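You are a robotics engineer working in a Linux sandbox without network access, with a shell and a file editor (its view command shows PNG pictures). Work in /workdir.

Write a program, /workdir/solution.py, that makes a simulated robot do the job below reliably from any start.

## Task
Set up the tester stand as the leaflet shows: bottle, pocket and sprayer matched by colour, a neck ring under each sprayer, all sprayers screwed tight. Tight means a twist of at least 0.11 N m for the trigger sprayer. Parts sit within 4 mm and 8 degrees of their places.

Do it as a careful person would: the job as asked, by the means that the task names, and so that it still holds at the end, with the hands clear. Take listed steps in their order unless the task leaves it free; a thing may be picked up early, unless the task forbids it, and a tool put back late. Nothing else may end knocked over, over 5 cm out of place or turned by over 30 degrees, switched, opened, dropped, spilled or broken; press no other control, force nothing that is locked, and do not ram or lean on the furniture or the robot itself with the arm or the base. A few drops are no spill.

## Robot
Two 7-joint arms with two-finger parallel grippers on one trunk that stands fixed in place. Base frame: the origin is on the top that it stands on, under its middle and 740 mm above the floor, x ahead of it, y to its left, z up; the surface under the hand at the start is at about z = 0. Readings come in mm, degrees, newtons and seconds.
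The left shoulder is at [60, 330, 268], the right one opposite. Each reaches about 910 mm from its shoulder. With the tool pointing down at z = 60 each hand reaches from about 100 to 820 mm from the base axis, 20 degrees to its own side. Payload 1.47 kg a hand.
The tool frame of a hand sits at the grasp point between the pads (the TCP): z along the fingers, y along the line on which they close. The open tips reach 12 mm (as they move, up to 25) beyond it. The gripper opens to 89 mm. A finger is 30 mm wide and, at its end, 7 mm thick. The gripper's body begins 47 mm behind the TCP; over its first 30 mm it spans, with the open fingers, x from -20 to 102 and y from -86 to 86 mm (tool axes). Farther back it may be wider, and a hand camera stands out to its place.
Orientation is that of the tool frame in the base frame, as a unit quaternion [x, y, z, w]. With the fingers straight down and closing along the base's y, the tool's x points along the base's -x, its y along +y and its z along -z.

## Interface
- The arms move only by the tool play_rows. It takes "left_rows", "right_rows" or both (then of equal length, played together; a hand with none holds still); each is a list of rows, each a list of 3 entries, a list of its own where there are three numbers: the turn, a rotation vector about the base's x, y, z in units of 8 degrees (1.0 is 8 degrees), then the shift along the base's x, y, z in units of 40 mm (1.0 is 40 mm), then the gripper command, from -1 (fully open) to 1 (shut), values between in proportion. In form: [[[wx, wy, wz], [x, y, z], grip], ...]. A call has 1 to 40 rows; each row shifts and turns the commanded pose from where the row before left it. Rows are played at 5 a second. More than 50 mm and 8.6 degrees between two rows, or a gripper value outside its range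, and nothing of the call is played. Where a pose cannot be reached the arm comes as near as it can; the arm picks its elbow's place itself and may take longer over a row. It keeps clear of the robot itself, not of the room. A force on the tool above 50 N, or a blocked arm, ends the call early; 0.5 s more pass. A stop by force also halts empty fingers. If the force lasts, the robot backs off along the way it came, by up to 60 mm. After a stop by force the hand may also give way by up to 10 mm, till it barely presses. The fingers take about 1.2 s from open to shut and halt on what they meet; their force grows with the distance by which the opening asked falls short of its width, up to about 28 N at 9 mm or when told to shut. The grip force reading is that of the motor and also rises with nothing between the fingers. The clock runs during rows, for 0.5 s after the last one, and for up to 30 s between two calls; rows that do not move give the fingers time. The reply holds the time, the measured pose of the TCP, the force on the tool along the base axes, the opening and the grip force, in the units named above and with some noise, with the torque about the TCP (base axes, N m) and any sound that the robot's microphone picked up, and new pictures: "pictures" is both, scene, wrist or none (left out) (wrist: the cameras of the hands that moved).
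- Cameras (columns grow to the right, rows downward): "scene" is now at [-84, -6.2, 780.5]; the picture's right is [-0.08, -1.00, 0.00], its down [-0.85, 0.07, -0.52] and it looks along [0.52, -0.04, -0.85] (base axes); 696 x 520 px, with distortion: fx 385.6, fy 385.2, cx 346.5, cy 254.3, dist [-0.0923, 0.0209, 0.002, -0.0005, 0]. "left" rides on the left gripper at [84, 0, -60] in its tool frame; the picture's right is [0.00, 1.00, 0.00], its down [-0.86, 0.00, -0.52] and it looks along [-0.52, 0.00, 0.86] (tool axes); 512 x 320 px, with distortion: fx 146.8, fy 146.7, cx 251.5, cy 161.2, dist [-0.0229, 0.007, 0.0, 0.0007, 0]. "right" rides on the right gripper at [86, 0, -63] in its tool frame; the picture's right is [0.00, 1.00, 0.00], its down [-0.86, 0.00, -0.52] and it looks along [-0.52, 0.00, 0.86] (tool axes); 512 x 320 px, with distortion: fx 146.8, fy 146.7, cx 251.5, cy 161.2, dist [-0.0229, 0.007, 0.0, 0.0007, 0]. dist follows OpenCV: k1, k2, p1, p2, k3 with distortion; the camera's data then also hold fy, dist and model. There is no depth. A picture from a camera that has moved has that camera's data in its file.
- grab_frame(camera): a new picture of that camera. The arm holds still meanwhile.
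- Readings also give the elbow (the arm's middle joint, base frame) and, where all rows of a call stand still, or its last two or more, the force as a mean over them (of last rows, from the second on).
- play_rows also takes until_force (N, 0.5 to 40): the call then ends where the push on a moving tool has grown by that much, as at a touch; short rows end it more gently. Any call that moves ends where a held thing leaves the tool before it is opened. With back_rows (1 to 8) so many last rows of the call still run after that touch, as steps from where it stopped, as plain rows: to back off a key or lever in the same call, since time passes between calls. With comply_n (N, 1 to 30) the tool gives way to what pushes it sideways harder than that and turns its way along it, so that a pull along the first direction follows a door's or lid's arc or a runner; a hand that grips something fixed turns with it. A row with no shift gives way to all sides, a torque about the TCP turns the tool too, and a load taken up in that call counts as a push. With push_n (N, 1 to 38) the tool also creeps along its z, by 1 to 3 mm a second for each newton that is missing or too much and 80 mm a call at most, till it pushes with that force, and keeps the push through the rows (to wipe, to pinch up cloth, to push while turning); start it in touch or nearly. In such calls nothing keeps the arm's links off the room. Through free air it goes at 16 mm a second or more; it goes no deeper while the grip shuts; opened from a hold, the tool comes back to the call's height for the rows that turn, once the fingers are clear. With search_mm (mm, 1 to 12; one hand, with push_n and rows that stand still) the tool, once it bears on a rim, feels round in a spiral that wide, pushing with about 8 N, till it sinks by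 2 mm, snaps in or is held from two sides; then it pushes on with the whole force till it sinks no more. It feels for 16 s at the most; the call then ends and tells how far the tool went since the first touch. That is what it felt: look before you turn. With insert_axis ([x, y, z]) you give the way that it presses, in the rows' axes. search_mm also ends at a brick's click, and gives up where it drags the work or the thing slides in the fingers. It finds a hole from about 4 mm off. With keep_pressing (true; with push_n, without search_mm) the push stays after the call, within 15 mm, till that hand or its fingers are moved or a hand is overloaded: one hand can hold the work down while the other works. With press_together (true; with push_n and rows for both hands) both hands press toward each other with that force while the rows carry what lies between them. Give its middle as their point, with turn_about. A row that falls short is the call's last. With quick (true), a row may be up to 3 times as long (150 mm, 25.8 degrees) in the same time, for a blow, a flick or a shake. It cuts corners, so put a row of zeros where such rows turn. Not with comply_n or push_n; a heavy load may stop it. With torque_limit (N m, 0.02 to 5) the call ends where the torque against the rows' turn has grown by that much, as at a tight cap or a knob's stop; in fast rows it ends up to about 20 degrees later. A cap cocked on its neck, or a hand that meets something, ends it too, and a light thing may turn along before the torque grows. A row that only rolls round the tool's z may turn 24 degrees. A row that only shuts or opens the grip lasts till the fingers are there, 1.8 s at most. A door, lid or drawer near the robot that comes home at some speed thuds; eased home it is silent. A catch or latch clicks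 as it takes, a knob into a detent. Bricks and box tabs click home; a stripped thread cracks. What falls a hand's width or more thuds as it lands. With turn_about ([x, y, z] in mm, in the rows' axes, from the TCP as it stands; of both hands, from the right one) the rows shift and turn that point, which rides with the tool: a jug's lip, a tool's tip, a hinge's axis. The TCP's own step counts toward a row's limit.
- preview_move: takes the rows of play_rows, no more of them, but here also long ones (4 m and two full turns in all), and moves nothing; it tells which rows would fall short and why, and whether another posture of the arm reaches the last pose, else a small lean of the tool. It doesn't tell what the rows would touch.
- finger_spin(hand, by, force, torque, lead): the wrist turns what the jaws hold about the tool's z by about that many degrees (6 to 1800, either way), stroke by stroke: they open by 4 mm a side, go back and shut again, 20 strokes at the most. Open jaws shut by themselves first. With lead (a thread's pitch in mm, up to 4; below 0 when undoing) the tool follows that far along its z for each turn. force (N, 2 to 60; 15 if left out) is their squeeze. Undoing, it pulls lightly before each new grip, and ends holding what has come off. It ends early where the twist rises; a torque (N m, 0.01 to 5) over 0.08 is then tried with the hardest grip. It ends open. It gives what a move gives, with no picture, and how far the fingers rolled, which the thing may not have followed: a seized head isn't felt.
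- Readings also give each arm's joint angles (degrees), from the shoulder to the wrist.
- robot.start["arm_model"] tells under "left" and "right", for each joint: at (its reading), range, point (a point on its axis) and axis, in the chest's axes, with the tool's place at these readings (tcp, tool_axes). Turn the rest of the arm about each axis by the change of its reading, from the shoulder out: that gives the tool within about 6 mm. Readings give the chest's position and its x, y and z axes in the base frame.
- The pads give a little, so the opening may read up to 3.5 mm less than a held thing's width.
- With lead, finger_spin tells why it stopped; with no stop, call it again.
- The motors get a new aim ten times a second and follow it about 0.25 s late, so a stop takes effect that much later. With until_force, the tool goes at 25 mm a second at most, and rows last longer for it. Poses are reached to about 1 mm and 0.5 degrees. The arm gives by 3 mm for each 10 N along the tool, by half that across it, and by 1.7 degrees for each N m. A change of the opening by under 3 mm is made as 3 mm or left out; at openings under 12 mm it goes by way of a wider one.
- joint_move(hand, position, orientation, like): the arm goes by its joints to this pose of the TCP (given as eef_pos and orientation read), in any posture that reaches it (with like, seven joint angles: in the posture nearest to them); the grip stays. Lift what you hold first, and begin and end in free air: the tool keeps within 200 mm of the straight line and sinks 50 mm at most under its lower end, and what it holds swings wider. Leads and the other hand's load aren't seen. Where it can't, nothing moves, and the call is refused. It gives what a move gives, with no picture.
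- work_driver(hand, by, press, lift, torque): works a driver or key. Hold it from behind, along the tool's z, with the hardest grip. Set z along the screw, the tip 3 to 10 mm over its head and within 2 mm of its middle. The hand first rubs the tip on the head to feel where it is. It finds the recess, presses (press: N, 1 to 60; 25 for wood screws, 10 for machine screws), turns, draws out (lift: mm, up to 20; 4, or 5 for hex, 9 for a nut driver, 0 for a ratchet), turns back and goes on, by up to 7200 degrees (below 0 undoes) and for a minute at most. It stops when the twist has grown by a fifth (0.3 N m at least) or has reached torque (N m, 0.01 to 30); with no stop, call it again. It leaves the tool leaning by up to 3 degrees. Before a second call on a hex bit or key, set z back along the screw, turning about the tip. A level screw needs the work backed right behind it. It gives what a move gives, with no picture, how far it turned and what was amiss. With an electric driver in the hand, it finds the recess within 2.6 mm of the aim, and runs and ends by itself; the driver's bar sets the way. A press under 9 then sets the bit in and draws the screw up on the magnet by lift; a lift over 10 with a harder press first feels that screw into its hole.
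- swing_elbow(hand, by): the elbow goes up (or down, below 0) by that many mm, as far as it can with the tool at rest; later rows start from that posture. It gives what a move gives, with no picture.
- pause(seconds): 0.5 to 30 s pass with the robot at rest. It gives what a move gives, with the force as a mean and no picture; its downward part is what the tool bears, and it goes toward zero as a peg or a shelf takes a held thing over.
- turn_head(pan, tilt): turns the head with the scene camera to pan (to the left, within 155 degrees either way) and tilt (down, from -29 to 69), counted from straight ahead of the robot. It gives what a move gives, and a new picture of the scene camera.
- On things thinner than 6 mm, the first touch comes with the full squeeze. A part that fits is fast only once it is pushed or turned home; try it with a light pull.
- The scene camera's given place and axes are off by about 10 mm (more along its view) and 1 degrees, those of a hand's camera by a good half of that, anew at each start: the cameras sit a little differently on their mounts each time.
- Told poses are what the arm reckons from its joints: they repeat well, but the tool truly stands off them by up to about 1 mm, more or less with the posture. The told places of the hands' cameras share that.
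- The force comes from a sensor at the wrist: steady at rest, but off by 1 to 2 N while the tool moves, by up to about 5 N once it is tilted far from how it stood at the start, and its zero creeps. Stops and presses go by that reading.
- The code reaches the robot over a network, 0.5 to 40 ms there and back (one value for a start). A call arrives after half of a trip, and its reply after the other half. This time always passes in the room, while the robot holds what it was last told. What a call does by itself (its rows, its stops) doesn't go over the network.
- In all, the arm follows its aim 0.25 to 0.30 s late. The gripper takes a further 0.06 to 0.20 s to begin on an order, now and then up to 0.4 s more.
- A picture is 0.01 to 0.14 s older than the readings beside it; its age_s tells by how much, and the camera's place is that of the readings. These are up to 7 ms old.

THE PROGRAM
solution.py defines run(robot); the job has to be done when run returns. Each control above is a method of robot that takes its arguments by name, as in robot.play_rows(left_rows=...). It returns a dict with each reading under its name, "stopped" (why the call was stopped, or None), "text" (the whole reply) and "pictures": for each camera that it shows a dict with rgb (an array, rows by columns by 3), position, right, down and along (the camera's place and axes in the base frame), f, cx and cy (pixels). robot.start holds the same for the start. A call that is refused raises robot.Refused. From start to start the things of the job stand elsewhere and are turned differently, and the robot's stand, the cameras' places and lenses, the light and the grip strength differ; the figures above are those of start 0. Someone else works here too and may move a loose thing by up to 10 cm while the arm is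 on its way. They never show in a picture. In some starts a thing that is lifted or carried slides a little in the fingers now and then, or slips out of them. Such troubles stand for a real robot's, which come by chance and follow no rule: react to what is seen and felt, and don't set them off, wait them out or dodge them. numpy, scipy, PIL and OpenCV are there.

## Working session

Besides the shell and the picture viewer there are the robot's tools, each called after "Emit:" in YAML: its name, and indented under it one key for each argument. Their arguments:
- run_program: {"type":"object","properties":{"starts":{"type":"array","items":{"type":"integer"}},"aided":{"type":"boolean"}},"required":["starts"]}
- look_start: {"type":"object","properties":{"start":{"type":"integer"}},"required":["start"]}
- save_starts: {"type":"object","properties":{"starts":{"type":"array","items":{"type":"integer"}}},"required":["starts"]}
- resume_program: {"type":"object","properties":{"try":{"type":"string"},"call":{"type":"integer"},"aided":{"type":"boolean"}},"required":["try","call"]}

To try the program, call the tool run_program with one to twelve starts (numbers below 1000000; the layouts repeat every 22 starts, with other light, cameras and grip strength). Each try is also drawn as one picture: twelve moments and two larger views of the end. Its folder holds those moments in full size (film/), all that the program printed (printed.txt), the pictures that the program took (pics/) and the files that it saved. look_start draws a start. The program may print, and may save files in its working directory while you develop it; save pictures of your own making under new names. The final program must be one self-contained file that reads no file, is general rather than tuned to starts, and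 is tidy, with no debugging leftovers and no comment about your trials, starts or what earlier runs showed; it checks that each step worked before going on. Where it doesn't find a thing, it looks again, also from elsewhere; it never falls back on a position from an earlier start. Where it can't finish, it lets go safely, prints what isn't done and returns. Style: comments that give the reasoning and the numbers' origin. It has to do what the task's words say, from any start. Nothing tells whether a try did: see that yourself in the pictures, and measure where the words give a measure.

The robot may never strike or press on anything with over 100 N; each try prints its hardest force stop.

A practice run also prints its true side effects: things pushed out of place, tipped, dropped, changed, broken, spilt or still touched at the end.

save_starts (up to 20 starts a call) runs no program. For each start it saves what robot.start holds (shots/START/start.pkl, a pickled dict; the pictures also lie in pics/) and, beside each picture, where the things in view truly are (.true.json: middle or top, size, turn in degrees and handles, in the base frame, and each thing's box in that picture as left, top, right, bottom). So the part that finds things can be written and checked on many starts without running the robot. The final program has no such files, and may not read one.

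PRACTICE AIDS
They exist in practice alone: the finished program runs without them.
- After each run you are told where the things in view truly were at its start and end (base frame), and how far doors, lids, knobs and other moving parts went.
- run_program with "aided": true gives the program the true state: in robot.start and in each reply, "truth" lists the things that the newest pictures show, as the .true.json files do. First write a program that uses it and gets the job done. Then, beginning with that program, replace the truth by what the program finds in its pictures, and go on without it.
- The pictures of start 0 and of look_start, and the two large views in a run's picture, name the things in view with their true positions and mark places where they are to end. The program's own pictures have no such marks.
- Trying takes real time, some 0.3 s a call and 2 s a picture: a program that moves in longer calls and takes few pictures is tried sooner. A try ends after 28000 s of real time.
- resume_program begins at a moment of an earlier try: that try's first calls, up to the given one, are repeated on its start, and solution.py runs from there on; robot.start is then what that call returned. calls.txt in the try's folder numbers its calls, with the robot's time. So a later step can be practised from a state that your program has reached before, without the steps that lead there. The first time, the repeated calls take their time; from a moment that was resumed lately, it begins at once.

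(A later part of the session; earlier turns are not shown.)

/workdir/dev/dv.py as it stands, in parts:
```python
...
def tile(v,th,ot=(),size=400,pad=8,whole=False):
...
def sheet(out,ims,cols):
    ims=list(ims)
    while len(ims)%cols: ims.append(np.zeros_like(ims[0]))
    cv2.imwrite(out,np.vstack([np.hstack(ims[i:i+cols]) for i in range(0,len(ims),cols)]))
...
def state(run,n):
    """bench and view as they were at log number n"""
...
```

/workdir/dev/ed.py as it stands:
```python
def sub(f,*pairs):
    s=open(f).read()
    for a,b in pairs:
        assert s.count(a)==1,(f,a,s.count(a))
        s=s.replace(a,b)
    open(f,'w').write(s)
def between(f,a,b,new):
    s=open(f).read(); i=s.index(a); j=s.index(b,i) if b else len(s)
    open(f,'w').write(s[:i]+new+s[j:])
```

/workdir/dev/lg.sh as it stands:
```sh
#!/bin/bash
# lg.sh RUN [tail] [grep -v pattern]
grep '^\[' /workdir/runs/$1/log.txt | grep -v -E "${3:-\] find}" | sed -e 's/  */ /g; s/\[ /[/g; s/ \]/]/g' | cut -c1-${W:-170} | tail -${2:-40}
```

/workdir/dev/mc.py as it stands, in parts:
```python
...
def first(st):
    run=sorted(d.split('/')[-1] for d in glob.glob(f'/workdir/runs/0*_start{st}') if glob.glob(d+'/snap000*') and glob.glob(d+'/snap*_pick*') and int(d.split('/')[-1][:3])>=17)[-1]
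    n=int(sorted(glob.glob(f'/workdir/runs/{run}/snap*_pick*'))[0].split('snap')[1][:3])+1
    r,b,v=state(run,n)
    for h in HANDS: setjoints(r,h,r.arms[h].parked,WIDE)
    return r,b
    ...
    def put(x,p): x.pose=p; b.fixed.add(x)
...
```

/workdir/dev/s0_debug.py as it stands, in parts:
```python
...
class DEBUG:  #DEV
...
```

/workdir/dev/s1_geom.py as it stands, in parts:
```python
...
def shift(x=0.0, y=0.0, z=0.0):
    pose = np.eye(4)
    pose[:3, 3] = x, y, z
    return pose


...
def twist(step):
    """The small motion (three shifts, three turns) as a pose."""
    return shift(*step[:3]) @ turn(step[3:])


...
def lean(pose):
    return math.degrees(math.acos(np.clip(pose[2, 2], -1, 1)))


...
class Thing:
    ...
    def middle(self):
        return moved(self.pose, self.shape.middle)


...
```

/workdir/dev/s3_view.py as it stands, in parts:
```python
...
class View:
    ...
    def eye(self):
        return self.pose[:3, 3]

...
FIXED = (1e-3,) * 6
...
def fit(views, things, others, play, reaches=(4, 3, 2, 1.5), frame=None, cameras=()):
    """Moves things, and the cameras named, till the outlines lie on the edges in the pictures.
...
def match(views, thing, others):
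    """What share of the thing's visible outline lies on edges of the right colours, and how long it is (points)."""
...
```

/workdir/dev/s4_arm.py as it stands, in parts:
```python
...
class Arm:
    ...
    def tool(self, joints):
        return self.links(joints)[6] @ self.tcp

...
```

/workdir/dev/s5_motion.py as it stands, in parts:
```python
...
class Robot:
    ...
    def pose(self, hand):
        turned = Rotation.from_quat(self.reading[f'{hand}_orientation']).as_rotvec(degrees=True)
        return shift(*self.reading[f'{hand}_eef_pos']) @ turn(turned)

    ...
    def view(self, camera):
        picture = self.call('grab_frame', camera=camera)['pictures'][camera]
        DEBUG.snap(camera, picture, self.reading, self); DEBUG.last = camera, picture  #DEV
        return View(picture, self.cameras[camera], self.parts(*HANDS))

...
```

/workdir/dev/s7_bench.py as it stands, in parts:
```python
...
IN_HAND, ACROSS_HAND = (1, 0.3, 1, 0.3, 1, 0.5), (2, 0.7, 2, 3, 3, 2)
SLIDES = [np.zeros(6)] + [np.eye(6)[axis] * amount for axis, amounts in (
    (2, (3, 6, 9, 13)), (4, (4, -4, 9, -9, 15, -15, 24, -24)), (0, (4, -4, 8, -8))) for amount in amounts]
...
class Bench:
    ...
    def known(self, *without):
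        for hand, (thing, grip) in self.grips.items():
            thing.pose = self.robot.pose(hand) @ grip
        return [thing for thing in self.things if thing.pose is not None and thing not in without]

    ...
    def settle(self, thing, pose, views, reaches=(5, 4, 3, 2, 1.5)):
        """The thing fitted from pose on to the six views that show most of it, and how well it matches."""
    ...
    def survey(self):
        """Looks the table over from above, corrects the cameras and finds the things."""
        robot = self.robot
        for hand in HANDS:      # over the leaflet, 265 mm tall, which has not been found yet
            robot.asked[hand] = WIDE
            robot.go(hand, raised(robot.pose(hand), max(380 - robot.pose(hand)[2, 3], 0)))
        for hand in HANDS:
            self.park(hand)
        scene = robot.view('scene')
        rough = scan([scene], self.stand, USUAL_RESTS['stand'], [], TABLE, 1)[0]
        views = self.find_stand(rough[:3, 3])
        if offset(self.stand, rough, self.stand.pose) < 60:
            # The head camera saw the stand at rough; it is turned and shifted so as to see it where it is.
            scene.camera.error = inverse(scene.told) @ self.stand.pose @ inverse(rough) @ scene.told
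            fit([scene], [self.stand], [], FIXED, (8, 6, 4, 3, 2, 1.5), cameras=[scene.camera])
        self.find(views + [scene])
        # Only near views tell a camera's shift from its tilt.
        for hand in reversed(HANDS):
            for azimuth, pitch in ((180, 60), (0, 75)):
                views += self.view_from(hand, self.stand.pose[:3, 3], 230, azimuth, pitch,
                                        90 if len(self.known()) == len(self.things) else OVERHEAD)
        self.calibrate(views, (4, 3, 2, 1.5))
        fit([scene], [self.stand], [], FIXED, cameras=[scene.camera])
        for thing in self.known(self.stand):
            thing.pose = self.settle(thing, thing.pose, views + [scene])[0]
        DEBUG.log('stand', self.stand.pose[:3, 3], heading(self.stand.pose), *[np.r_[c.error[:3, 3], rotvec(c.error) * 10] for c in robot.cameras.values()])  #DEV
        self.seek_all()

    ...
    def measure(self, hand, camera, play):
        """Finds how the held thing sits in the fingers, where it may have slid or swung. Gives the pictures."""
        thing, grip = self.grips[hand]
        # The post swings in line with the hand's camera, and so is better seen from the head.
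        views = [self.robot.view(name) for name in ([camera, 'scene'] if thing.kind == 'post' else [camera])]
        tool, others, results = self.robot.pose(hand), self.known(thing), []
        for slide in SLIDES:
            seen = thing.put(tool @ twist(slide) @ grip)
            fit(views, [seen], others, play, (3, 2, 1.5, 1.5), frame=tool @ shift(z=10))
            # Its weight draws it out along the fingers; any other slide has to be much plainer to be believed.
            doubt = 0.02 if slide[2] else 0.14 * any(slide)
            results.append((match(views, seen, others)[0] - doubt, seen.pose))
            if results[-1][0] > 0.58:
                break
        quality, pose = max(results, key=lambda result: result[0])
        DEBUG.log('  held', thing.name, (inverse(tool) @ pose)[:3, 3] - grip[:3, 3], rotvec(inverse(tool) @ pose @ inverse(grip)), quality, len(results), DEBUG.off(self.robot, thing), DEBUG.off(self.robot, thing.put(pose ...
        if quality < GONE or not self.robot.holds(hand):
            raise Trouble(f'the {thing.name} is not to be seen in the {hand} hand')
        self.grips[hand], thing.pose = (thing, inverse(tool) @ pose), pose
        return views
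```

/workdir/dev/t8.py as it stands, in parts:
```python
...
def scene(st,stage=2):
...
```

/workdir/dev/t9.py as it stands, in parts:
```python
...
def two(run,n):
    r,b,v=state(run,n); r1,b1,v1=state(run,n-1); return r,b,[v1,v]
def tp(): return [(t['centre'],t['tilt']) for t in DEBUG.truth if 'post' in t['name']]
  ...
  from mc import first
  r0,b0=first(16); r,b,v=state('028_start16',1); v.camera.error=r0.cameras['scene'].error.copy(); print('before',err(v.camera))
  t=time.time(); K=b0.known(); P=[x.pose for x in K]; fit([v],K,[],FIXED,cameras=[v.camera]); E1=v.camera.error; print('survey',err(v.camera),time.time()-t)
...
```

```bash
cd /workdir/dev; cat s5_motion.py; sed -n 1,250p s1_geom.py
```

```text
from s3_view import *  #DEV
from s4_arm import *  #DEV

# ---------------------------------------------------------------- planning and making moves

WALL = 740.0        # nothing of the robot goes farther ahead: the wall stands behind the table
OVERHEAD = 185.0    # on longer ways all stays above a standing bottle, wherever one may have been put
SWING_STEP = np.array([3, 3, 3, 3, 6, 6, 12])     # degrees of each joint that move the hand some 25 mm
# Detours: the shoulder leans back and the elbow folds, which draws the hand in; the wrist keeps its tilt.
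BENDS = [np.array([0, -back, 0, fold, 0, back - fold, 0]) for back, fold in ((8, 0), (15, 10), (25, 28), (38, 45))]
Way = collections.namedtuple('Way', 'rise swings goal joints')


def leg(start, goal, stride=34.0):
    """One tool pose a row, straight from start (left out) to goal, easing in and out."""
    way, swing = (goal - start)[:3, 3], rotvec(inverse(start) @ goal)
    # A row may turn 8.6 degrees and go 50 mm.
    count = math.ceil(max(np.linalg.norm(way) / stride, np.linalg.norm(swing) / 7.5)) + 2
    speed = np.minimum(np.minimum(np.arange(count) + 1, count - np.arange(count)), 3)
    return [shift(*way * part) @ start @ turn(swing, part) for part in np.cumsum(speed) / speed.sum()]


def raised(pose, height):
    return shift(z=height) @ pose


class Space:
    """The room that one arm has among things that stand still. A load's pose is in the tool frame."""

    def __init__(self, arm, things):
        self.arm, self.tree = arm, cKDTree(np.vstack([thing.points() for thing in things]))

    def gap(self, points, radii=0.0, enough=30.0):
        return np.min(self.tree.query(points, distance_upper_bound=enough + np.max(radii))[0] - radii)

    def fits(self, pose, opening, margin, load=None, table=True):
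        """Whether the hand and its load keep margin from all things, and stay off the table and the wall."""
        points = moved(pose, carried_points(opening, load, 4.0 if margin < 8 else 10.0))
        inside = points[:, 2].min() > 1 and points[:, 0].max() < WALL
        return (inside or not table) and self.gap(points, enough=margin) >= margin

    def crowding(self, poses, opening, margin, load=None):
        """A measure of how far, and with how much of them, the hand and its load come within margin of things."""
        points = np.vstack([moved(pose, carried_points(opening, load, 4.0)) for pose in poses])
        return np.sum(np.maximum(margin - self.tree.query(points, distance_upper_bound=margin)[0], 0) ** 2)

    def admits(self, postures, opening, margin, load=None):
        """Whether the whole arm is clear of all things and of itself in these postures."""
        arm, column, lower = self.arm, slice(len(COLUMN)), slice(-len(LOWER_ARM), None)
        for posture in postures[::-1]:
            balls, radii, pose = arm.balls(posture), arm.radii, arm.tool(posture)
            hand = moved(pose, carried_points(opening, load, 10.0))
            near = np.vstack([np.c_[hand, np.full(len(hand), 3.0)], np.c_[balls[lower], radii[lower]]])
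            to_column = cdist(near[:, :3], balls[column]) - near[:, 3:] - radii[column]
            if (to_column.min() < 0 or np.min(balls[lower, 2] - radii[lower]) < 10
                    or np.max(balls[:, 0] + radii) > WALL + 40
                    or self.gap(balls[column.stop:], radii[column.stop:]) < 10
                    or not self.fits(pose, opening, margin, load)):
                return False
        return True

    def follow(self, joints, poses, opening, margin, load=None):
        """The joints after rows through poses, or None where the arm falls short or comes too near."""
        postures = self.arm.track(joints, poses)
        return postures[-1] if postures and self.admits(postures[1:], opening, margin, load) else None

    def route(self, joints, goal, opening, load=None):
        """A way to goal: straight if it is near, else rows up, a swing of the joints and rows down. Or None."""
        arm, start = self.arm, self.arm.tool(joints)
        if apart(start, goal) < 130 and angle_between(start, goal) < 40:
            after = self.follow(joints, leg(start, goal), opening, 3, load)
            if after is not None:
                return Way(np.eye(4), [], goal, after)
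        if arm.posture(goal) is None or not self.fits(goal, opening, 3, load):
            return None

        def above(pose, height):
            """Poses at that height: straight over pose, back along the fingers, and aslant to four sides."""
            lift, along = height - pose[2, 3], pose[:3, 2] * (1, 1, 0) / min(pose[2, 2], -0.7)
            slants = (0 * X, along, 0.4 * X, -0.4 * X, 0.4 * Y, -0.4 * Y)
            return [arm.drawn_in(shift(*lift * (Z + slant)) @ pose) for slant in slants] if lift > 0 else [pose]

        @functools.cache
        def way_up(height):
            for first in above(start, height):
                if self.fits(first, opening, 15, load):
                    high = self.follow(joints, leg(start, first), opening, 1, load)
                    if high is not None:
                        return first @ inverse(start), high
            return None

        @functools.cache
        def way_down(height):
            for last in above(goal, height):
                over = arm.posture(last) if self.fits(last, opening, 15, load) else None
                after = None if over is None else self.follow(over, leg(last, goal), opening, 3, load)
                if after is not None:
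                    return over, after
            return None

        # Both ends are raised alike if they can be; each has to be so high that all of it is overhead.
        least = [OVERHEAD - (carried_points(opening, load, 10.0) @ pose[2, :3]).min() for pose in (start, goal)]
        ends = []
        for height in max(least) + np.array([0, 30, 60, 90, 125, 170]):
            down = way_down(height) or way_down(least[1])
            up = down and (way_up(height) or way_up(least[0]))
            if up and not (ends and up is ends[-1][0] and down is ends[-1][1]):
                ends.append((up, down))
                if swings := self.swing([up[1], down[0]], opening, load):
                    return Way(up[0], swings, goal, down[1])
        for bend, ((rise, high), (over, after)) in itertools.product(BENDS, ends[::2]):
            if swings := self.swing([high, high + bend, over + bend, over], opening, load):
                return Way(rise, swings, goal, after)
        return None

    def swing(self, corners, opening, load):
        """Postures for joint_move that lead through corners, or None."""
        swings = []
        for one, two in itertools.pairwise(corners):
            between = np.linspace(one, two, 2 + int(np.abs((two - one) / SWING_STEP).max()))
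            if self.arm.slack(two) < 0 or not self.admits(between, opening, 15, load):
                return None
            swings += self.pieces(one, two)
        return swings

    def pieces(self, one, two):
        """Halves a swing till joint_move has no cause to leave the way that was checked.

        That control evens out the tool's tilt between the ends, which can dip a long load by a hand's width.
        """
        ups = np.array([self.arm.tool(posture)[2, :3] for posture in np.linspace(one, two, 5)])
        uneven = np.linalg.norm(ups - unit(np.linspace(ups[0], ups[-1], 5)), axis=1).max()
        if uneven < math.radians(4) and np.abs(two - one)[:6].max() < 80:
            return [two]
        return self.pieces(one, (one + two) / 2) + self.pieces((one + two) / 2, two)


def carried_points(opening, load, pitch):
    hand = hand_shape(round(opening)).cloud(pitch)[0]
    return hand if load is None else np.vstack([hand, load.points(pitch)])


class Robot:
    """The robot's controls, in poses and millimetres."""

    def __init__(self, controls):
        self.controls, self.reading = controls, controls.start
        self.arms = {hand: Arm(hand, controls.start) for hand in HANDS}
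        self.cameras = {name: Camera() for name in ('scene', *HANDS)}
        self.asked = {hand: self.opening(hand) for hand in HANDS}

    def call(self, control, **arguments):
        try:
            reply = getattr(self.controls, control)(**arguments)
        except self.controls.Refused as refusal:
            raise Balked(f'{control} was refused: {refusal}') from None
        if 'left_eef_pos' in reply:
            self.reading = reply
        DEBUG.truth = reply.get('truth', DEBUG.truth)  #DEV
        return reply

    def pose(self, hand):
        turned = Rotation.from_quat(self.reading[f'{hand}_orientation']).as_rotvec(degrees=True)
        return shift(*self.reading[f'{hand}_eef_pos']) @ turn(turned)

    def joints(self, hand):
        return np.array(self.reading[f'{hand}_joint angles'])

    def opening(self, hand):
        return self.reading[f'{hand}_grip_width']

    def holds(self, hand):
        """Whether something keeps the fingers from the opening asked."""
        return self.opening(hand) > self.asked[hand] + 1.5

    def force(self, hand):
        return np.array(self.reading[f'{hand}_ft_force'])

    def torque(self, hand):
        return np.array(self.reading[f'{hand}_torque'])

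    def wrench(self, hand):
        """Force and torque on the tool at rest."""
        readings = [self.call('pause', seconds=0.5) for _ in range(4)]
        return np.mean([[reading[f'{hand}_mean force'], reading[f'{hand}_torque']] for reading in readings], 0)

    def parts(self, *hands):
        return [MAST] + [part for hand in hands
                         for part in self.arms[hand].parts(self.joints(hand), self.pose(hand), self.opening(hand))]

    def view(self, camera):
        picture = self.call('grab_frame', camera=camera)['pictures'][camera]
        DEBUG.snap(camera, picture, self.reading, self); DEBUG.last = camera, picture  #DEV
        return View(picture, self.cameras[camera], self.parts(*HANDS))

    def play(self, hand, poses, rest=2, **options):
        """Goes through poses, one a row, and rests. Tells why it was stopped, if it was."""
        grip = float(np.clip(1 - 2 * self.asked[hand] / WIDE, -1, 1))
        poses = [self.pose(hand), *poses]
        rows = [[(rotvec(b @ inverse(a)) / 8).tolist(), ((b - a)[:3, 3] / 40).tolist(), grip]
                for a, b in itertools.pairwise(poses + poses[-1:] * rest)]
        for first in range(0, len(rows), 40):
            stopped = self.call('play_rows', **{f'{hand}_rows': rows[first:first + 40]}, **options)['stopped']
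            if stopped:
                return stopped
        return None

    def confirm(self, hand, goal, stopped, within):
        if stopped:
            raise Trouble(f'the {hand} hand was {stopped}')
        if apart(self.pose(hand), goal) > within:
            DEBUG.log('  short', hand, goal[:3, 3], self.pose(hand)[:3, 3], self.joints(hand), self.reading['text'].split('\n')[0][:150])  #DEV
            raise Balked(f'the {hand} hand fell short')

    def go(self, hand, goal, exact=False):
        """Goes straight through free air. With exact, what the arm lags behind is made good."""
        stopped = self.play(hand, leg(self.pose(hand), goal))
        if not stopped and exact and 0.3 < apart(self.pose(hand), goal) < 8:
            stopped = self.play(hand, [goal])
        self.confirm(hand, goal, stopped, 8)

    def touch(self, hand, goal, force):
        """Goes straight and slowly toward goal, till the push has grown by force; tells whether it stopped."""
        return bool(self.play(hand, leg(self.pose(hand), goal, 5), rest=1, until_force=force))

    def swing(self, hand, posture):
        arm, start = self.arms[hand], self.joints(hand)
        pose, change = arm.tool(posture), np.abs(posture - start)
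        try:
            stopped = self.call('joint_move', hand=hand, position=pose[:3, 3].tolist(), like=posture.tolist(),
                                orientation=Rotation.from_matrix(pose[:3, :3]).as_quat().tolist())['stopped']
        except Balked:      # it wants more room from the other arm than rows do, so they take the same way
            DEBUG.log('  balked, by rows', hand, pose[:3, 3])  #DEV
            count = 2 + int(max(change.sum() / 8, change[:4].sum() / 2.5))      # within a row's limits
            stopped = self.play(hand, [arm.tool(joints) for joints in np.linspace(start, posture, count)[1:]])
        self.confirm(hand, pose, stopped, 15)

    def travel(self, hand, way):
        if way.rise[2, 3] > 1:
            self.go(hand, way.rise @ self.pose(hand))
        for posture in way.swings:
            self.swing(hand, posture)
        if apart(self.pose(hand), way.goal) > 3 or not way.swings:
            self.go(hand, way.goal)

    def open_to(self, hand, opening):
        self.asked[hand] = opening
        self.play(hand, [], rest=3)


def viewpoint(target, distance, azimuth, pitch):
    """The tool pose whose camera looks at target along azimuth, pitch degrees below the level."""
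    tool = turn(Z, azimuth) @ turn(Y, pitch - math.degrees(math.asin(SIGHT[2]))) @ DOWN
    return at(target - tool[:3, :3] @ (LENS + distance * SIGHT), tool)
from s0_debug import *  #DEV
import collections
import contextlib
import functools
import itertools
import math

import cv2
import numpy as np
from scipy.spatial import cKDTree
from scipy.spatial.distance import cdist
from scipy.spatial.transform import Rotation

X, Y, Z = np.eye(3)
HANDS = ('left', 'right')
COLOURS = ('white', 'red', 'green', 'blue')     # the leaflet's order: front row first


class Trouble(Exception):
    """A step did not work; the message says what was seen or felt."""


class HemmedIn(Trouble):
    """No hand can get at a thing."""


class Balked(Trouble):
    """The robot would not go all the way, as it keeps clear of itself; nothing was touched."""


# ---------------------------------------------------------------- geometry (mm, degrees)

def unit(v):
    v = np.asarray(v, float)
    return v / np.maximum(np.linalg.norm(v, axis=-1, keepdims=True), 1e-12)


def shift(x=0.0, y=0.0, z=0.0):
    pose = np.eye(4)
    pose[:3, 3] = x, y, z
    return pose


def turn(axis, angle=1.0):
    pose = np.eye(4)
    pose[:3, :3] = Rotation.from_rotvec(np.multiply(axis, angle), degrees=True).as_matrix()
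    return pose


def inverse(pose):
    return np.linalg.inv(pose)


def moved(pose, points):
    return np.asarray(points, float) @ pose[:3, :3].T + pose[:3, 3]


def rotvec(pose):
    return Rotation.from_matrix(pose[..., :3, :3]).as_rotvec(degrees=True)


def twist(step):
    """The small motion (three shifts, three turns) as a pose."""
    return shift(*step[:3]) @ turn(step[3:])


def at(point, pose):
    """The orientation of pose, put at point."""
    pose = pose.copy()
    pose[:3, 3] = point
    return pose


def wrap(angle, period=360.0):
    return (angle + period / 2) % period - period / 2


def ramp(value, zero, one):
    return np.clip((value - zero) / (one - zero), 0, 1)


def heading(pose):
    return math.degrees(math.atan2(pose[1, 0], pose[0, 0]))


def lean(pose):
    return math.degrees(math.acos(np.clip(pose[2, 2], -1, 1)))


def apart(a, b):
    return float(np.linalg.norm(a[:3, 3] - b[:3, 3]))


def angle_between(a, b):
    return float(np.linalg.norm(rotvec(inverse(a) @ b)))


DOWN = turn(Y, 180)     # the tool pointing down, its camera on the robot's side


# ---------------------------------------------------------------- surfaces

# How the materials look, as (red, green, blue) over the table's own colour in that picture.
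LOOKS = {'table': (1.0, 1.0, 1.0), 'white': (1.0, 1.0, 1.08), 'red': (0.72, 0.18, 0.16),
         'green': (0.14, 0.55, 0.36), 'blue': (0.15, 0.38, 0.75), 'yellow': (0.98, 0.8, 0.16),
         'slate': (0.42, 0.44, 0.5), 'steel': (0.88, 0.9, 0.94), 'post': (0.65, 0.66, 0.66),
         'paper': (1.0, 1.0, 0.97), 'dark': (0.15, 0.15, 0.15), 'print': (0.9, 0.9, 0.9), 'robot': (0.5, 0.5, 0.5)}
MATERIAL = {name: index for index, name in enumerate(LOOKS)}


def oblong(a, b, z, x=0.0, y=0.0):
    return np.array([[x + i * a / 2, y + j * b / 2, z] for i, j in ((1, -1), (1, 1), (-1, 1), (-1, -1))])


def rounded(a, b, radius, z, count=6):
    corners = []
    for quarter, (i, j) in enumerate(((1, 1), (-1, 1), (-1, -1), (1, -1))):
        t = (quarter + (np.arange(count) + 0.5) / count) * math.pi / 2
        corners.append(np.c_[i * (a / 2 - radius) + radius * np.cos(t),
                             j * (b / 2 - radius) + radius * np.sin(t), np.full(count, z)])
    return np.vstack(corners)


def circle(diameter, z, count=6):
    return rounded(diameter, diameter, diameter / 2, z, count)


def solid(*rings):
    """The rings of a loft with both ends closed."""
    rings = np.array(rings, float)
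    ends = np.broadcast_to(rings.mean(1, keepdims=True), rings.shape)
    return np.concatenate([ends[:1], rings, ends[-1:]])


def hollow(*rings):
    """The rings of a loft that closes on itself, as a pipe's wall does."""
    return np.array(rings + rings[:2], float)


def block(a, b, z0, z1, x=0.0, y=0.0):
    return solid(oblong(a, b, z0, x, y), oblong(a, b, z1, x, y))


def rod(diameter, z0, z1, count=6):
    return solid(circle(diameter, z0, count), circle(diameter, z1, count))


def ball(radius):
    return solid(*(circle(2 * radius * math.cos(t), radius * math.sin(t), 3) for t in np.linspace(-1.3, 1.3, 6)))


def slab(outline, widths):
    """An anticlockwise outline in x and z, made as thick along y as widths says at each corner."""
    (x, z), half = np.transpose(outline), np.broadcast_to(widths, len(outline)) / 2
    return solid(np.c_[x, half, z], np.c_[x, -half, z])


class Shape:
    """Lofted surfaces: parts are (material, rings), or (one material a band, rings)."""

    def __init__(self, *parts):
        quads, edges, materials, first, faces = [], [], [], 0, 0
        for material, rings in parts:
            bands, around = len(rings) - 1, rings.shape[1]
            here = first + np.arange(rings.size // 3).reshape(-1, around)
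            ahead = np.roll(here, -1, 1)
            face = faces + np.arange(bands * around).reshape(bands, around)
            quads.append(np.stack([here[:-1], ahead[:-1], ahead[1:], here[1:]], -1).reshape(-1, 4))
            edges.append(np.stack([here[1:-1], ahead[1:-1], face[:-1], face[1:]], -1).reshape(-1, 4))
            edges.append(np.stack([here[:-1], here[1:], np.roll(face, 1, 1), face], -1).reshape(-1, 4))
            names = [material] * bands if isinstance(material, str) else material
            materials.append(np.repeat([MATERIAL[name] for name in names], around))
            first, faces = first + here.size, faces + face.size
        self.corners = np.vstack([rings.reshape(-1, 3) for _, rings in parts])
        self.edges, self.material = np.vstack(edges), np.concatenate(materials)
        self.quads = self.corners[np.vstack(quads)]
        self.centres = self.quads.mean(1)
        self.normals = unit(np.cross(self.quads[:, 2] - self.quads[:, 0], self.quads[:, 3] - self.quads[:, 1]))
        a, b = self.edges[:, 2], self.edges[:, 3]
        self.creased = ((self.normals[a] * self.normals[b]).sum(1) < 0.8) | (self.material[a] != self.material[b])
        self.middle = (self.corners.min(0) + self.corners.max(0)) / 2
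        self.radius = np.linalg.norm(self.corners - self.middle, axis=1).max()
        self.clouds = {}

    def cloud(self, pitch):
        """Points on the surface about pitch apart, with their normals and materials."""
        if pitch not in self.clouds:
            points, face = [], []
            for index, (a, b, c, d) in enumerate(self.quads):
                s, t = (np.linspace(0, 1, 2 + int(max(np.linalg.norm(one), np.linalg.norm(two)) / pitch))
                        for one, two in ((b - a, c - d), (d - a, c - b)))
                s, t = (grid.reshape(-1, 1) for grid in np.meshgrid(s, t))
                points.append((a + (b - a) * s) * (1 - t) + (d + (c - d) * s) * t)
                face += [index] * len(s)
            points, face = np.vstack(points), np.array(face)
            keep = np.unique(np.round(points / pitch), axis=0, return_index=True)[1]
            self.clouds[pitch] = points[keep], self.normals[face[keep]], self.material[face[keep]]
        return self.clouds[pitch]

    def hit(self, eye, rays):
        """How far each unit ray from eye goes to the surface, and the material that it meets."""
        depth, material = np.full(len(rays), np.inf), np.zeros(len(rays), int)
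        to_middle = self.middle - eye
        beyond = to_middle @ to_middle - self.radius ** 2
        near = np.flatnonzero(rays @ to_middle > (math.sqrt(beyond) if beyond > 0 else -np.inf))
        height = ((self.centres - eye) * self.normals).sum(1)
        front = np.flatnonzero(height < 0)
        if len(near) and len(front):
            quads = self.quads[front] - eye
            sides = np.cross(np.roll(quads, -1, 1), quads)
            inside = np.all([rays[near] @ sides[:, k].T >= 0 for k in range(4)], 0)
            ray, face = np.nonzero(inside)
            ray, face = near[ray], front[face]
            way = height[face] / np.minimum((rays[ray] * self.normals[face]).sum(1), -1e-9)
            order = np.argsort(-way)        # the nearest hit of a ray is written last
            depth[ray[order]], material[ray[order]] = way[order], self.material[face[order]]
        return depth, material


class Thing:
    def __init__(self, kind, shape, pose=None, colour=None):
        self.kind, self.shape, self.pose, self.colour = kind, shape, pose, colour
        self.name = f'{colour} {kind}' if colour in COLOURS and kind != 'sign' else kind

    def put(self, pose):
        """The same thing at another pose."""
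        return Thing(self.kind, self.shape, pose, self.colour)

    def points(self, pitch=None):
        """Points all over its surface; large smooth things, which are given a wide berth, get fewer."""
        pitch = pitch or (12.0 if self.kind in ('arm', 'mast', 'leaflet') else 4.0)
        return moved(self.pose, self.shape.cloud(pitch)[0])

    def middle(self):
        return moved(self.pose, self.shape.middle)


def cast(eye, rays, things):
    """Depth and material along unit rays from eye; what meets nothing counts as table."""
    depth, material = np.full(len(rays), np.inf), np.zeros(len(rays), int)
    for thing in things:
        turned = thing.pose[:3, :3]
        way, met = thing.shape.hit((eye - thing.pose[:3, 3]) @ turned, rays @ turned)
        nearer = way < depth
        depth[nearer], material[nearer] = way[nearer], met[nearer]
    return depth, material
```

```bash
cd /workdir/dev; cat s6_search.py; ./lg.sh 029_start16 50; ls ../runs/029_start16 | head -50
```

```text
from s2_shapes import *  #DEV
from s5_motion import *  #DEV

# ---------------------------------------------------------------- searching the table

TABLE = ((-100, 720), (-800, 850))      # where things may be: from and to, in x and in y


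def likeness(image, material):
    """How much each pixel looks like the material, from 0 to 1."""
    image = cv2.GaussianBlur(image, (0, 0), 0.7)
    bright, chroma = image.mean(2), features(image)[..., :3]
    strength, tint = np.linalg.norm(chroma, axis=2), chroma[..., 2] - chroma[..., 0]
    if material in ('white', 'steel'):      # as bright as the beige table, but bluer by about 0.03
        return ramp(tint, 0.008, 0.02) * ramp(strength, 0.09, 0.05) * ramp(bright, 0.45, 0.6)
    if material == 'slate':
        return ramp(tint, 0.01, 0.03) * ramp(strength, 0.15, 0.1) * ramp(bright, 0.75, 0.6)
    if material == 'dark':
        return ramp(bright, 0.6, 0.45) * ramp(strength, 0.2, 0.1)
    if material == 'post':
        around = cv2.medianBlur(np.clip(bright * 160, 1, 255).astype(np.uint8), 41) / 160
        return ramp(bright / around, 0.92, 0.8) * ramp(strength, 0.06, 0.03)
    if material == 'paper':     # print shows as fine detail all over
        detail = np.abs(bright - cv2.GaussianBlur(bright, (0, 0), 2)) > 0.03
        return ramp(cv2.GaussianBlur(detail.astype(np.float32), (0, 0), 5), 0.1, 0.3)
    expected = EXPECTED[MATERIAL[material], :3]
    along = chroma @ unit(expected)
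    return ramp(along / np.linalg.norm(expected), 0.2, 0.45) * ramp(along / (strength + 1e-6), 0.85, 0.93)


def on_plane(view, picture, corner, pitch, cells):
    """An undistorted picture laid out on a level grid that begins at corner; its rows go along x."""
    to_camera = view.lens @ inverse(view.pose)[:3] @ np.c_[np.r_[Y * pitch, 0], np.r_[X * pitch, 0], np.r_[corner, 1]]
    laid = cv2.warpPerspective(picture, to_camera, cells[::-1], flags=cv2.INTER_LINEAR | cv2.WARP_INVERSE_MAP)
    ahead = np.add.outer(to_camera[2, 1] * np.arange(cells[0]), to_camera[2, 0] * np.arange(cells[1]))
    return laid * (ahead + to_camera[2, 2] > 0)[..., None]


def template(shape, rest, pitch):
    """Points just inside a material count for the thing; points round it, as seen from above, count against.

    Gives (material, points, weight). Each material that is more than a speck has the same say.
    """
    points, normals, materials = shape.cloud(4.0)
    names = [name for name in LOOKS if name != 'print' and np.mean(materials == MATERIAL[name]) > 0.035]
    random, groups = np.random.default_rng(0), []
    for name in names:
        inside = random.permutation(moved(rest, points - normals)[materials == MATERIAL[name]])
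        outside = inside + 3 * pitch * unit(random.normal(size=inside.shape) * (1, 1, 0))
        outside = outside[cKDTree(inside[:, :2]).query(outside[:, :2])[0] > 1.8 * pitch]
        groups += [(name, some[:160], sign / len(some[:160])) for some, sign in ((inside, 1), (outside, -1))]
    return groups


def scan(views, thing, rests, others, area, count=5, highest=0):
    """The likeliest few poses, best first, of a thing that lies in one of the ways of rests, up to highest over the table.

    The colour of each point over the table is averaged over all views in which neither the robot nor
    another known thing covers it. The thing's template is then slid and turned through that volume.
    """
    radius = thing.shape.radius
    pitch = 8.0 if radius > (40 if highest else 140) else 4.0
    cell, rim, (low, high) = np.array([1, 1, 2]) * pitch, math.ceil(radius / pitch) + 5, np.transpose(area)
    nx, ny, nz = np.ceil(np.r_[high - low, highest] / cell).astype(int) + 1
    free = [np.minimum(view.depths(others), view.robot_depths()) == FAR for view in views]
    rests = [(resting(thing.shape, up), period) for up, period in rests]
    top = max(moved(rest, thing.shape.corners)[:, 2].max() for rest, _ in rests) + highest

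    @functools.cache
    def volume(material):
        heights, total = np.arange(0.5, top / cell[2] + 2) * cell[2], 0
        for view, mask in zip(views, free):
            picture = np.dstack([likeness(view.image, material) * mask, mask]).astype(np.float32)
            picture = cv2.undistort(picture, view.lens, view.distortion)
            total += np.array([on_plane(view, picture, np.r_[low - rim * pitch, height], pitch,
                                        (nx + 2 * rim, ny + 2 * rim)) for height in heights])
        return total[..., 0] / (total[..., 1] + 0.3)

    found = []
    for rest, period in rests:
        groups = template(thing.shape, rest, pitch)
        for yaw in np.arange(0, period, min(math.degrees(2 * pitch / radius), 15 if highest else 10)):
            score = 0
            for material, points, weight in groups:
                points, likely = moved(turn(Z, yaw), points) / cell, volume(material)
                cells = np.c_[np.round(points[:, :2]) + rim, np.maximum(points[:, 2], 0)].astype(int).tolist()
                score += weight * sum(likely[k:k + nz, i:i + nx, j:j + ny] for i, j, k in cells)
            k, i, j = np.unravel_index(score.argmax(), score.shape)
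            found.append((score.max(), shift(*np.r_[low, 0] + cell * (i, j, k)) @ turn(Z, yaw) @ rest))
    distinct = []
    for _, pose in sorted(found, key=lambda entry: -entry[0]):
        if len(distinct) < count and all(offset(thing, pose, other) > 10 for other in distinct):
            distinct.append(pose)
    return distinct


def offset(thing, one, two):
    """How far the thing's surface in one pose strays from its surface in the other."""
    points = thing.shape.cloud(10.0)[0]
    return cKDTree(moved(one, points)).query(moved(two, points))[0].max()


def resting(shape, up):
    """The pose in which a shape lies on the table, over the origin, with that direction of its own up."""
    pose = turn(Rotation.align_vectors([Z], [up])[0].as_rotvec(degrees=True))
    return shift(*-moved(pose, shape.middle)[:2], -moved(pose, shape.corners)[:, 2].min()) @ pose
[65 1412s] pick post left [246.7 108.8 32.] tilt 25 38 2.54
[66 1416s] see post [-1.11 -2.31 -0.] 0.64 off [-0.6 -3.1 -0.]
[66 1422s] gripped post 16.00 [0.2 0.8 0.5] [-0.02 -0.17 0.24]
[66 1424s] way out [-11.3 4.1 0.]
[66 1433s] hand over post [244.1 73.1 292.4]
[68 1451s] held post [1.6 0.1 7.3] [0.65 0.62 -0.75] 0.75 2 off [-0.6 1.7 -1.4] off [-3.1 -3.5 -6.]
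[68 1459s] gripped post 16.00 [-1.2 0.1 -0.1] [0.11 0.3 -0.13]
[70 1479s] held post [-0.57 0.51 0.01] [-0.2 -0.52 0.04] 0.59 1 off [-0.1 -3. -0.7] off [0.4 -3.6 -0.7]
[70 1479s] line up stand [-0.29 0.18 -0.08] 0.79 miss 2.52 
[70 1486s] lowered [0.7 1. 35.] [-0.7 0.1 0.1]
[70 1490s] pressed [0.8 1.2 35.] [-0.9 -0. 7.5] [-0.04 0.07 -0.01] side [17.9 -4.8 0.] -0.01 0
[70 1499s] lowered [0.2 0.3 34.8] [-0.7 0.3 0.3]
[70 1504s] pressed [0.5 0.5 34.7] [-0.7 0.2 7.6] [-0.05 0.08 -0.] side [11. -13.4 0.] 0.00 0
[70 1513s] lowered [0.4 -0.8 34.4] [-1. 0.4 0.6]
[70 1517s] pressed [0.8 0.9 34.6] [-0.7 0.1 7.3] [-0.04 0.13 -0.01] side [5.5 -12.6 0.] -0.00 0
[70 1526s] lowered [-0.2 0.3 35.1] [-0.8 0.2 0.4]
[70 1527s] TROUBLE the post in its socket - the post does not go in t 1580.20
[73 1535s] held post [-0.9 0.1 5.4] [-0. -0.31 0.03] 0.54 17 off [0.6 0.4 -0.9] off [0.6 -0.5 -6.2]
[73 1535s] line up stand [-0.13 0.18 -0.09] 0.78 miss 5.36 
[75 1540s] held post [-2.03 -0.12 -0.2] [0.08 -0.98 0.01] 0.56 17 off [0.1 -0.6 -6.7] off [-0. -2.6 -6.6]
[75 1540s] line up stand [-0.11 0.11 -0.13] 0.80 miss 4.33 
[77 1544s] held post [-1.09 0.14 -0.22] [-0.03 -0.68 0.02] 0.60 1 off [-0.1 -2.6 -6.7] off [0. -3.7 -6.5]
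[77 1544s] line up stand [-0.11 0.16 -0.11] 0.81 miss 2.81 
[77 1553s] lowered [0.4 0.1 5.2] [-1. 0.4 -1.2]
[79 1554s] held post [2.26 0.37 -0.53] [-0.14 0.84 0.03] 0.65 1 off [-0.1 -4.7 -5.9] off [0.3 -2.5 -5.3]
[80 1558s] placed post [0.18 0.76 -0.02] [-0.15 0.1 0.28] 0.73 off [0.4 0.3 -0.] t 1604.30
[80 1558s] pick sign left [454.2 469.6 81.6] tilt 0 26.60 0.00
[81 1565s] see sign [0.94 -0.25 -0.] 0.80 
[81 1570s] gripped sign 4.80 [0.5 0.3 0.2] [0.4 0.07 0.7]
[82 1578s] held sign [0.82 -0.03 0.5] [-0.04 0.35 0.01] 0.71 1 
[82 1578s] line up post [-0.98 0.01 0.] 0.56 miss 1.58 
[82 1584s] lowered [0.1 -0.9 23.] [0.2 0.1 0.5]
[82 1589s] pressed [0.9 -0.4 22.9] [-0.1 -0.1 8.] [0.06 0.05 -0.01] side [-6.8 10.4 0.] -0.01 0
[82 1597s] lowered [0.2 -0.6 22.3] [-0.1 0.3 0.1]
[82 1602s] pressed [0.1 -0.5 17.4] [-0.14 0.07 -0.02] [-0.01 -0.04 -0.01] side [46.2 -17.1 0.] -0.01 0
[82 1610s] lowered [-0.7 -0.2 3.1] [0.3 0.2 1.]
[83 1613s] placed sign [-1.66 -1.22 -0.02] [-0.05 0.32 -0.55] 0.87 off [0.1 0.5 -0.5] t 1673.70
calls.txt
film
film.png
log.txt
pics
printed.txt
snap065_left_pick.pkl
snap066_right_over.pkl
snap067_scene_over.pkl
snap068_right_place.pkl
snap069_scene_place.pkl
snap070_scene_trouble.pkl
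snap071_right_place.pkl
snap072_scene_place.pkl
snap073_right_place.pkl
snap074_scene_place.pkl
snap075_right_place.pkl
snap076_scene_place.pkl
snap077_right_place.pkl
snap078_scene_place.pkl
snap079_right_check.pkl
snap080_left_pick.pkl
snap081_left_place.pkl
snap082_left_check.pkl
solution.py
```

```bash
cd /workdir/dev; export OMP_NUM_THREADS=1; python - <<E
from t9 import *
ims=[]
for n in (70,73,77):
    r,b,V=two('029_start16',n); h=V[0].cam; th,grip=b.grips[h]; th.pose=r.pose(h)@grip
    print(n,tp(),th.middle(),lean(th.pose), r.pose(h)[:3,:3].round(2).tolist())
    for v in V: ims.append(tile(v,[th],b.known(th),size=480,pad=14))
sheet('../v/a.png',[ims[0],ims[2],ims[4],ims[1],ims[3],ims[5]],3)
E
```

```text
70 [([400.0, 52.0, 182.0], 177)] [399.9  49.  181.3] 179.95738524346703 [[0.0, 1.0, 0.0], [1.0, 0.0, -0.0], [-0.0, 0.0, -1.0]]
73 [([399.0, 49.0, 183.0], 175)] [399.6  49.4 182.1] 179.77947124134474 [[-0.01, 1.0, -0.01], [1.0, 0.01, 0.01], [0.01, -0.01, -1.0]]
77 [([400.0, 52.0, 188.0], 177)] [399.9  49.4 181.3] 179.6310822830237 [[-0.0, 1.0, 0.0], [1.0, 0.0, 0.03], [0.03, 0.0, -1.0]]
```

View /workdir/v/a.png

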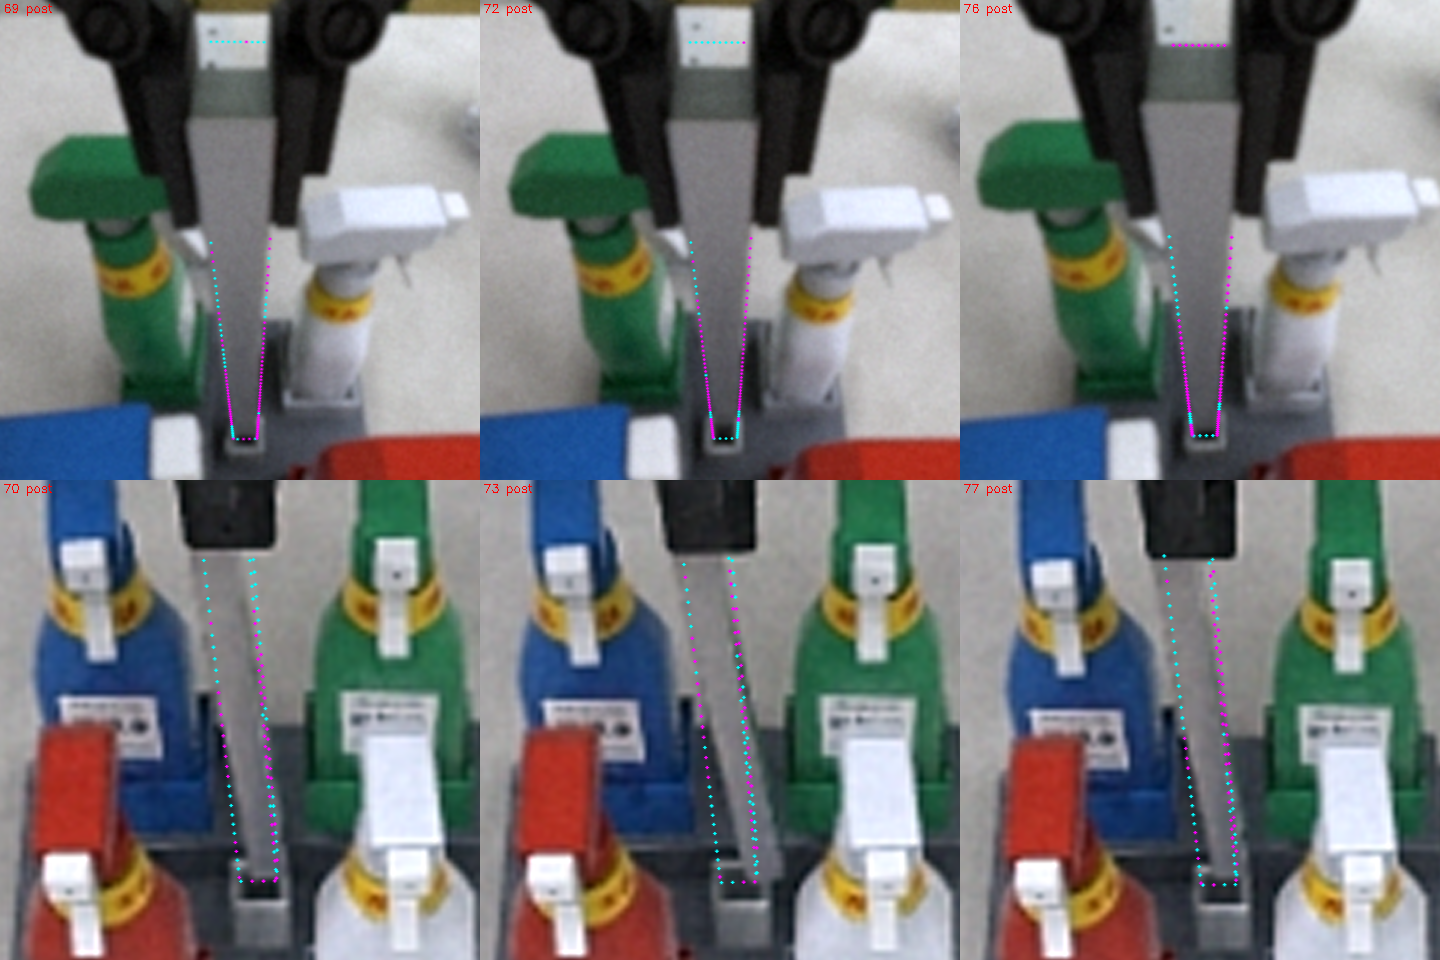

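```bash
cd /workdir/dev; export OMP_NUM_THREADS=1; cat > t10.py <<'E'
from t9 import *
from mc import first
r0,b0=first(16); r,b,v=state('028_start16',1); v.camera.error=r0.cameras['scene'].error.copy(); E0=v.camera.error.copy()
K=b0.known(); fit([v],K,[],FIXED,cameras=[v.camera]); E1=v.camera.error
for n in (68,70,73,75,77,79):
  for mode,E,both in (('hand',E0,0),('E0',E0,1),('E1',E1,1)):
    r,b,V=two('029_start16',n); h=next(iter(b.grips)); th,grip=b.grips[h]; tool=r.pose(h); V[1].camera.error=E
    W=V if both else V[:1]; out=[]
    for play in ((ACROSS_HAND,) if n==68 else (IN_HAND,(4,.3,3,.3,3,.5))):
        res=[]
        for sl in [SLIDES[0]]+[np.eye(6)[4]*a for a in (2,-2,4,-4)]:
            s=th.put(tool@twist(sl)@grip); fit(W,[s],b.known(th),play,(4,3,2,1.5,1.5),frame=tool@shift(z=10)); res.append((match(W,s,b.known(th))[0],s))
        k=int(np.argmax([q for q,_ in res])); q,s=res[k]; out.append(f'{k} q{q:.2f} ({res[0][0]:.2f}) {s.middle()-tp()[0][0]} lean {lean(s.pose):.1f}')
    print(n,mode,tp()[0][1],' | '.join(out))
E
python t10.py
```

```text
68 hand 118 2 q0.79 (0.79) [-0.6  1.  -2. ] lean 117.1
68 E0 118 1 q0.77 (0.77) [-3.2 -3.3 -6. ] lean 116.7
68 E1 118 2 q0.80 (0.78) [-0.8 -0.5 -1.7] lean 117.2
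70 hand 177 1 q0.64 (0.62) [ 0.4 -0.6 -0.5] lean 178.7 | 1 q0.66 (0.64) [ 0.3 -1.1  0.1] lean 178.6
70 E0 177 2 q0.60 (0.59) [ 0.4 -3.9 -0.8] lean 179.2 | 2 q0.67 (0.66) [ 0.4 -2.6  0.5] lean 178.0
70 E1 177 2 q0.57 (0.57) [ 0.4 -3.8 -0.8] lean 179.3 | 2 q0.68 (0.67) [ 0.4 -2.1  0.6] lean 178.1
73 hand 175 1 q0.59 (0.57) [ 0.5  2.6 -0.9] lean 178.9 | 4 q0.60 (0.58) [ 0.7 -3.8  1.2] lean 177.8
73 E0 175 4 q0.58 (0.55) [ 0.7 -3.9 -0.8] lean 177.4 | 2 q0.69 (0.68) [ 0.8 -1.1 -0.3] lean 175.9
73 E1 175 4 q0.54 (0.53) [ 0.7 -3.9 -0.9] lean 177.5 | 4 q0.68 (0.68) [ 0.7 -0.7 -0.3] lean 175.7
75 hand 176 2 q0.68 (0.66) [-0.1 -4.5 -6.6] lean 178.2 | 4 q0.68 (0.65) [-0.  -4.4 -6.1] lean 177.9
75 E0 176 2 q0.60 (0.59) [-0.  -4.2 -6.4] lean 178.1 | 4 q0.72 (0.72) [-0.  -1.7 -2.9] lean 176.6
75 E1 176 2 q0.58 (0.57) [-0.1 -4.  -6.5] lean 178.3 | 4 q0.72 (0.70) [-0.1 -1.2 -2.4] lean 176.3
77 hand 177 0 q0.70 (0.70) [-0.  -1.3 -6.6] lean 179.2 | 1 q0.70 (0.70) [-0.  -1.1 -6.7] lean 179.0
77 E0 177 2 q0.60 (0.59) [ 0.  -4.1 -6.4] lean 179.0 | 0 q0.70 (0.70) [ 0.  -2.2 -3.2] lean 177.5
77 E1 177 2 q0.59 (0.58) [-0.  -3.8 -6.4] lean 179.2 | 2 q0.67 (0.67) [ 0.  -2.1 -3.6] lean 177.8
79 hand 178 0 q0.63 (0.63) [ 0.3 -3.8 -5.6] lean 179.5 | 4 q0.68 (0.60) [ 0.3 -3.  -4.5] lean 179.9
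79 E0 178 0 q0.65 (0.65) [ 0.3 -2.5 -5.3] lean 179.2 | 0 q0.71 (0.71) [ 0.3 -1.7 -3.4] lean 179.8
79 E1 178 0 q0.62 (0.62) [ 0.3 -2.5 -5.3] lean 179.1 | 2 q0.72 (0.71) [ 0.3 -1.1 -2.8] lean 179.6
```

```bash
cd /workdir/dev; export OMP_NUM_THREADS=1; python - <<'E'
from ed import *
sub('s7_bench.py',("""        # The post swings in line with the hand's camera, and so is better seen from the head.
        views = [self.robot.view(name) for name in ([camera, 'scene'] if thing.kind == 'post' else [camera])]
""","""        views = [self.robot.view(camera)]
        if thing.kind == 'post':        # it swings easily, and in line with the hand's camera; the head sees that
            views, play = views + [self.robot.view('scene')], np.maximum(play, (4, 0, 3, 0, 3, 0))
"""),("""            thing.pose = self.settle(thing, thing.pose, views + [scene])[0]
        DEBUG""","""            thing.pose = self.settle(thing, thing.pose, views + [scene])[0]
        fit([scene], self.known(), [], FIXED, cameras=[scene.camera])
        DEBUG"""))
E
sed -i 's/(4,3,2,1.5,1.5),frame/(3,2,1.5,1.5),frame/; s/for mode,E,both in (.*):/for mode,E,both in (("E1",E1,1),):/; s/((ACROSS_HAND,) if n==68 else (IN_HAND,(4,.3,3,.3,3,.5)))/((np.maximum(ACROSS_HAND,(4,0,3,0,3,0)),) if n==68 else ((4,.3,3,.3,3,.5),))/; s/\[SLIDES\[0\]\]+.*:/[SLIDES[0]]:/' t10.py; python t10.py; python build.py; cat build.py
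```

```text
68 E1 118 0 q0.80 (0.80) [-0.6 -0.8 -1.6] lean 117.2
70 E1 177 0 q0.65 (0.65) [ 0.4 -2.2  1.7] lean 178.4
73 E1 175 0 q0.64 (0.64) [ 0.8 -1.2  0.2] lean 176.5
75 E1 176 0 q0.70 (0.70) [-0.  -1.5 -2.9] lean 176.6
77 E1 177 0 q0.67 (0.67) [ 0.  -2.1 -3.7] lean 177.9
79 E1 178 0 q0.71 (0.71) [ 0.3 -1.1 -3. ] lean 179.7
2122 lines
# usage: build.py [final | resume RUN N] -> ../solution.py   (N: log number, i.e. snap N-1)
import sys,re,os,glob,pickle,base64,numpy as np
os.chdir(os.path.dirname(os.path.abspath(__file__)))
a=sys.argv[1:]; final=a[:1]==['final']; out=[]
for m in sorted(f for f in os.listdir('.') if re.match(r's\d\w?_.*\.py',f)):
    L=[l for l in open(m).read().split('\n') if not (l.endswith('#DEV') and (final or re.match(r'from s\d',l)))]
    t='\n'.join(L).strip('\n')
    if t: out.append(t)
text='\n\n\n'.join(out)+'\n'
if a[:1]==['resume']:
    run,n=a[1],int(a[2]); d=pickle.load(open(glob.glob(f'../runs/{run}/snap{n-1:03d}*')[0],'rb')); s=d['state']; s['n']=n
    if 'start' not in s:
        st=pickle.load(open(f"../shots/{int(run.split('start')[1])%22}/start.pkl",'rb')); s['start']={k:st[k] for k in('arm_model','chest position')}
        s['asked']={h:d['last'][h+'_grip_width']-12*(h in s['grips']) for h in('left','right')}; s['rest']=np.eye(4); s['grasp']=(np.eye(4),d['last']['right_grip_width'],0,True)
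    def plain(x): return x.tolist() if isinstance(x,(np.ndarray,np.generic)) else {k:plain(v) for k,v in x.items()} if isinstance(x,dict) else [plain(v) for v in x] if isinstance(x,(list,tuple)) else x
    text+=f"\nDEBUG.saved = {base64.b64encode(pickle.dumps(plain(s)))!r}\n"
    calls=[l.split() for l in open(f'../runs/{run}/calls.txt')]
    print('resume at call',[c[0] for c in calls if c[-1]=='grab_frame' and abs(float(c[1])-d['last']['time'])<0.11])
open('../solution.py','w').write(text); print(text.count('\n'),'lines')
```

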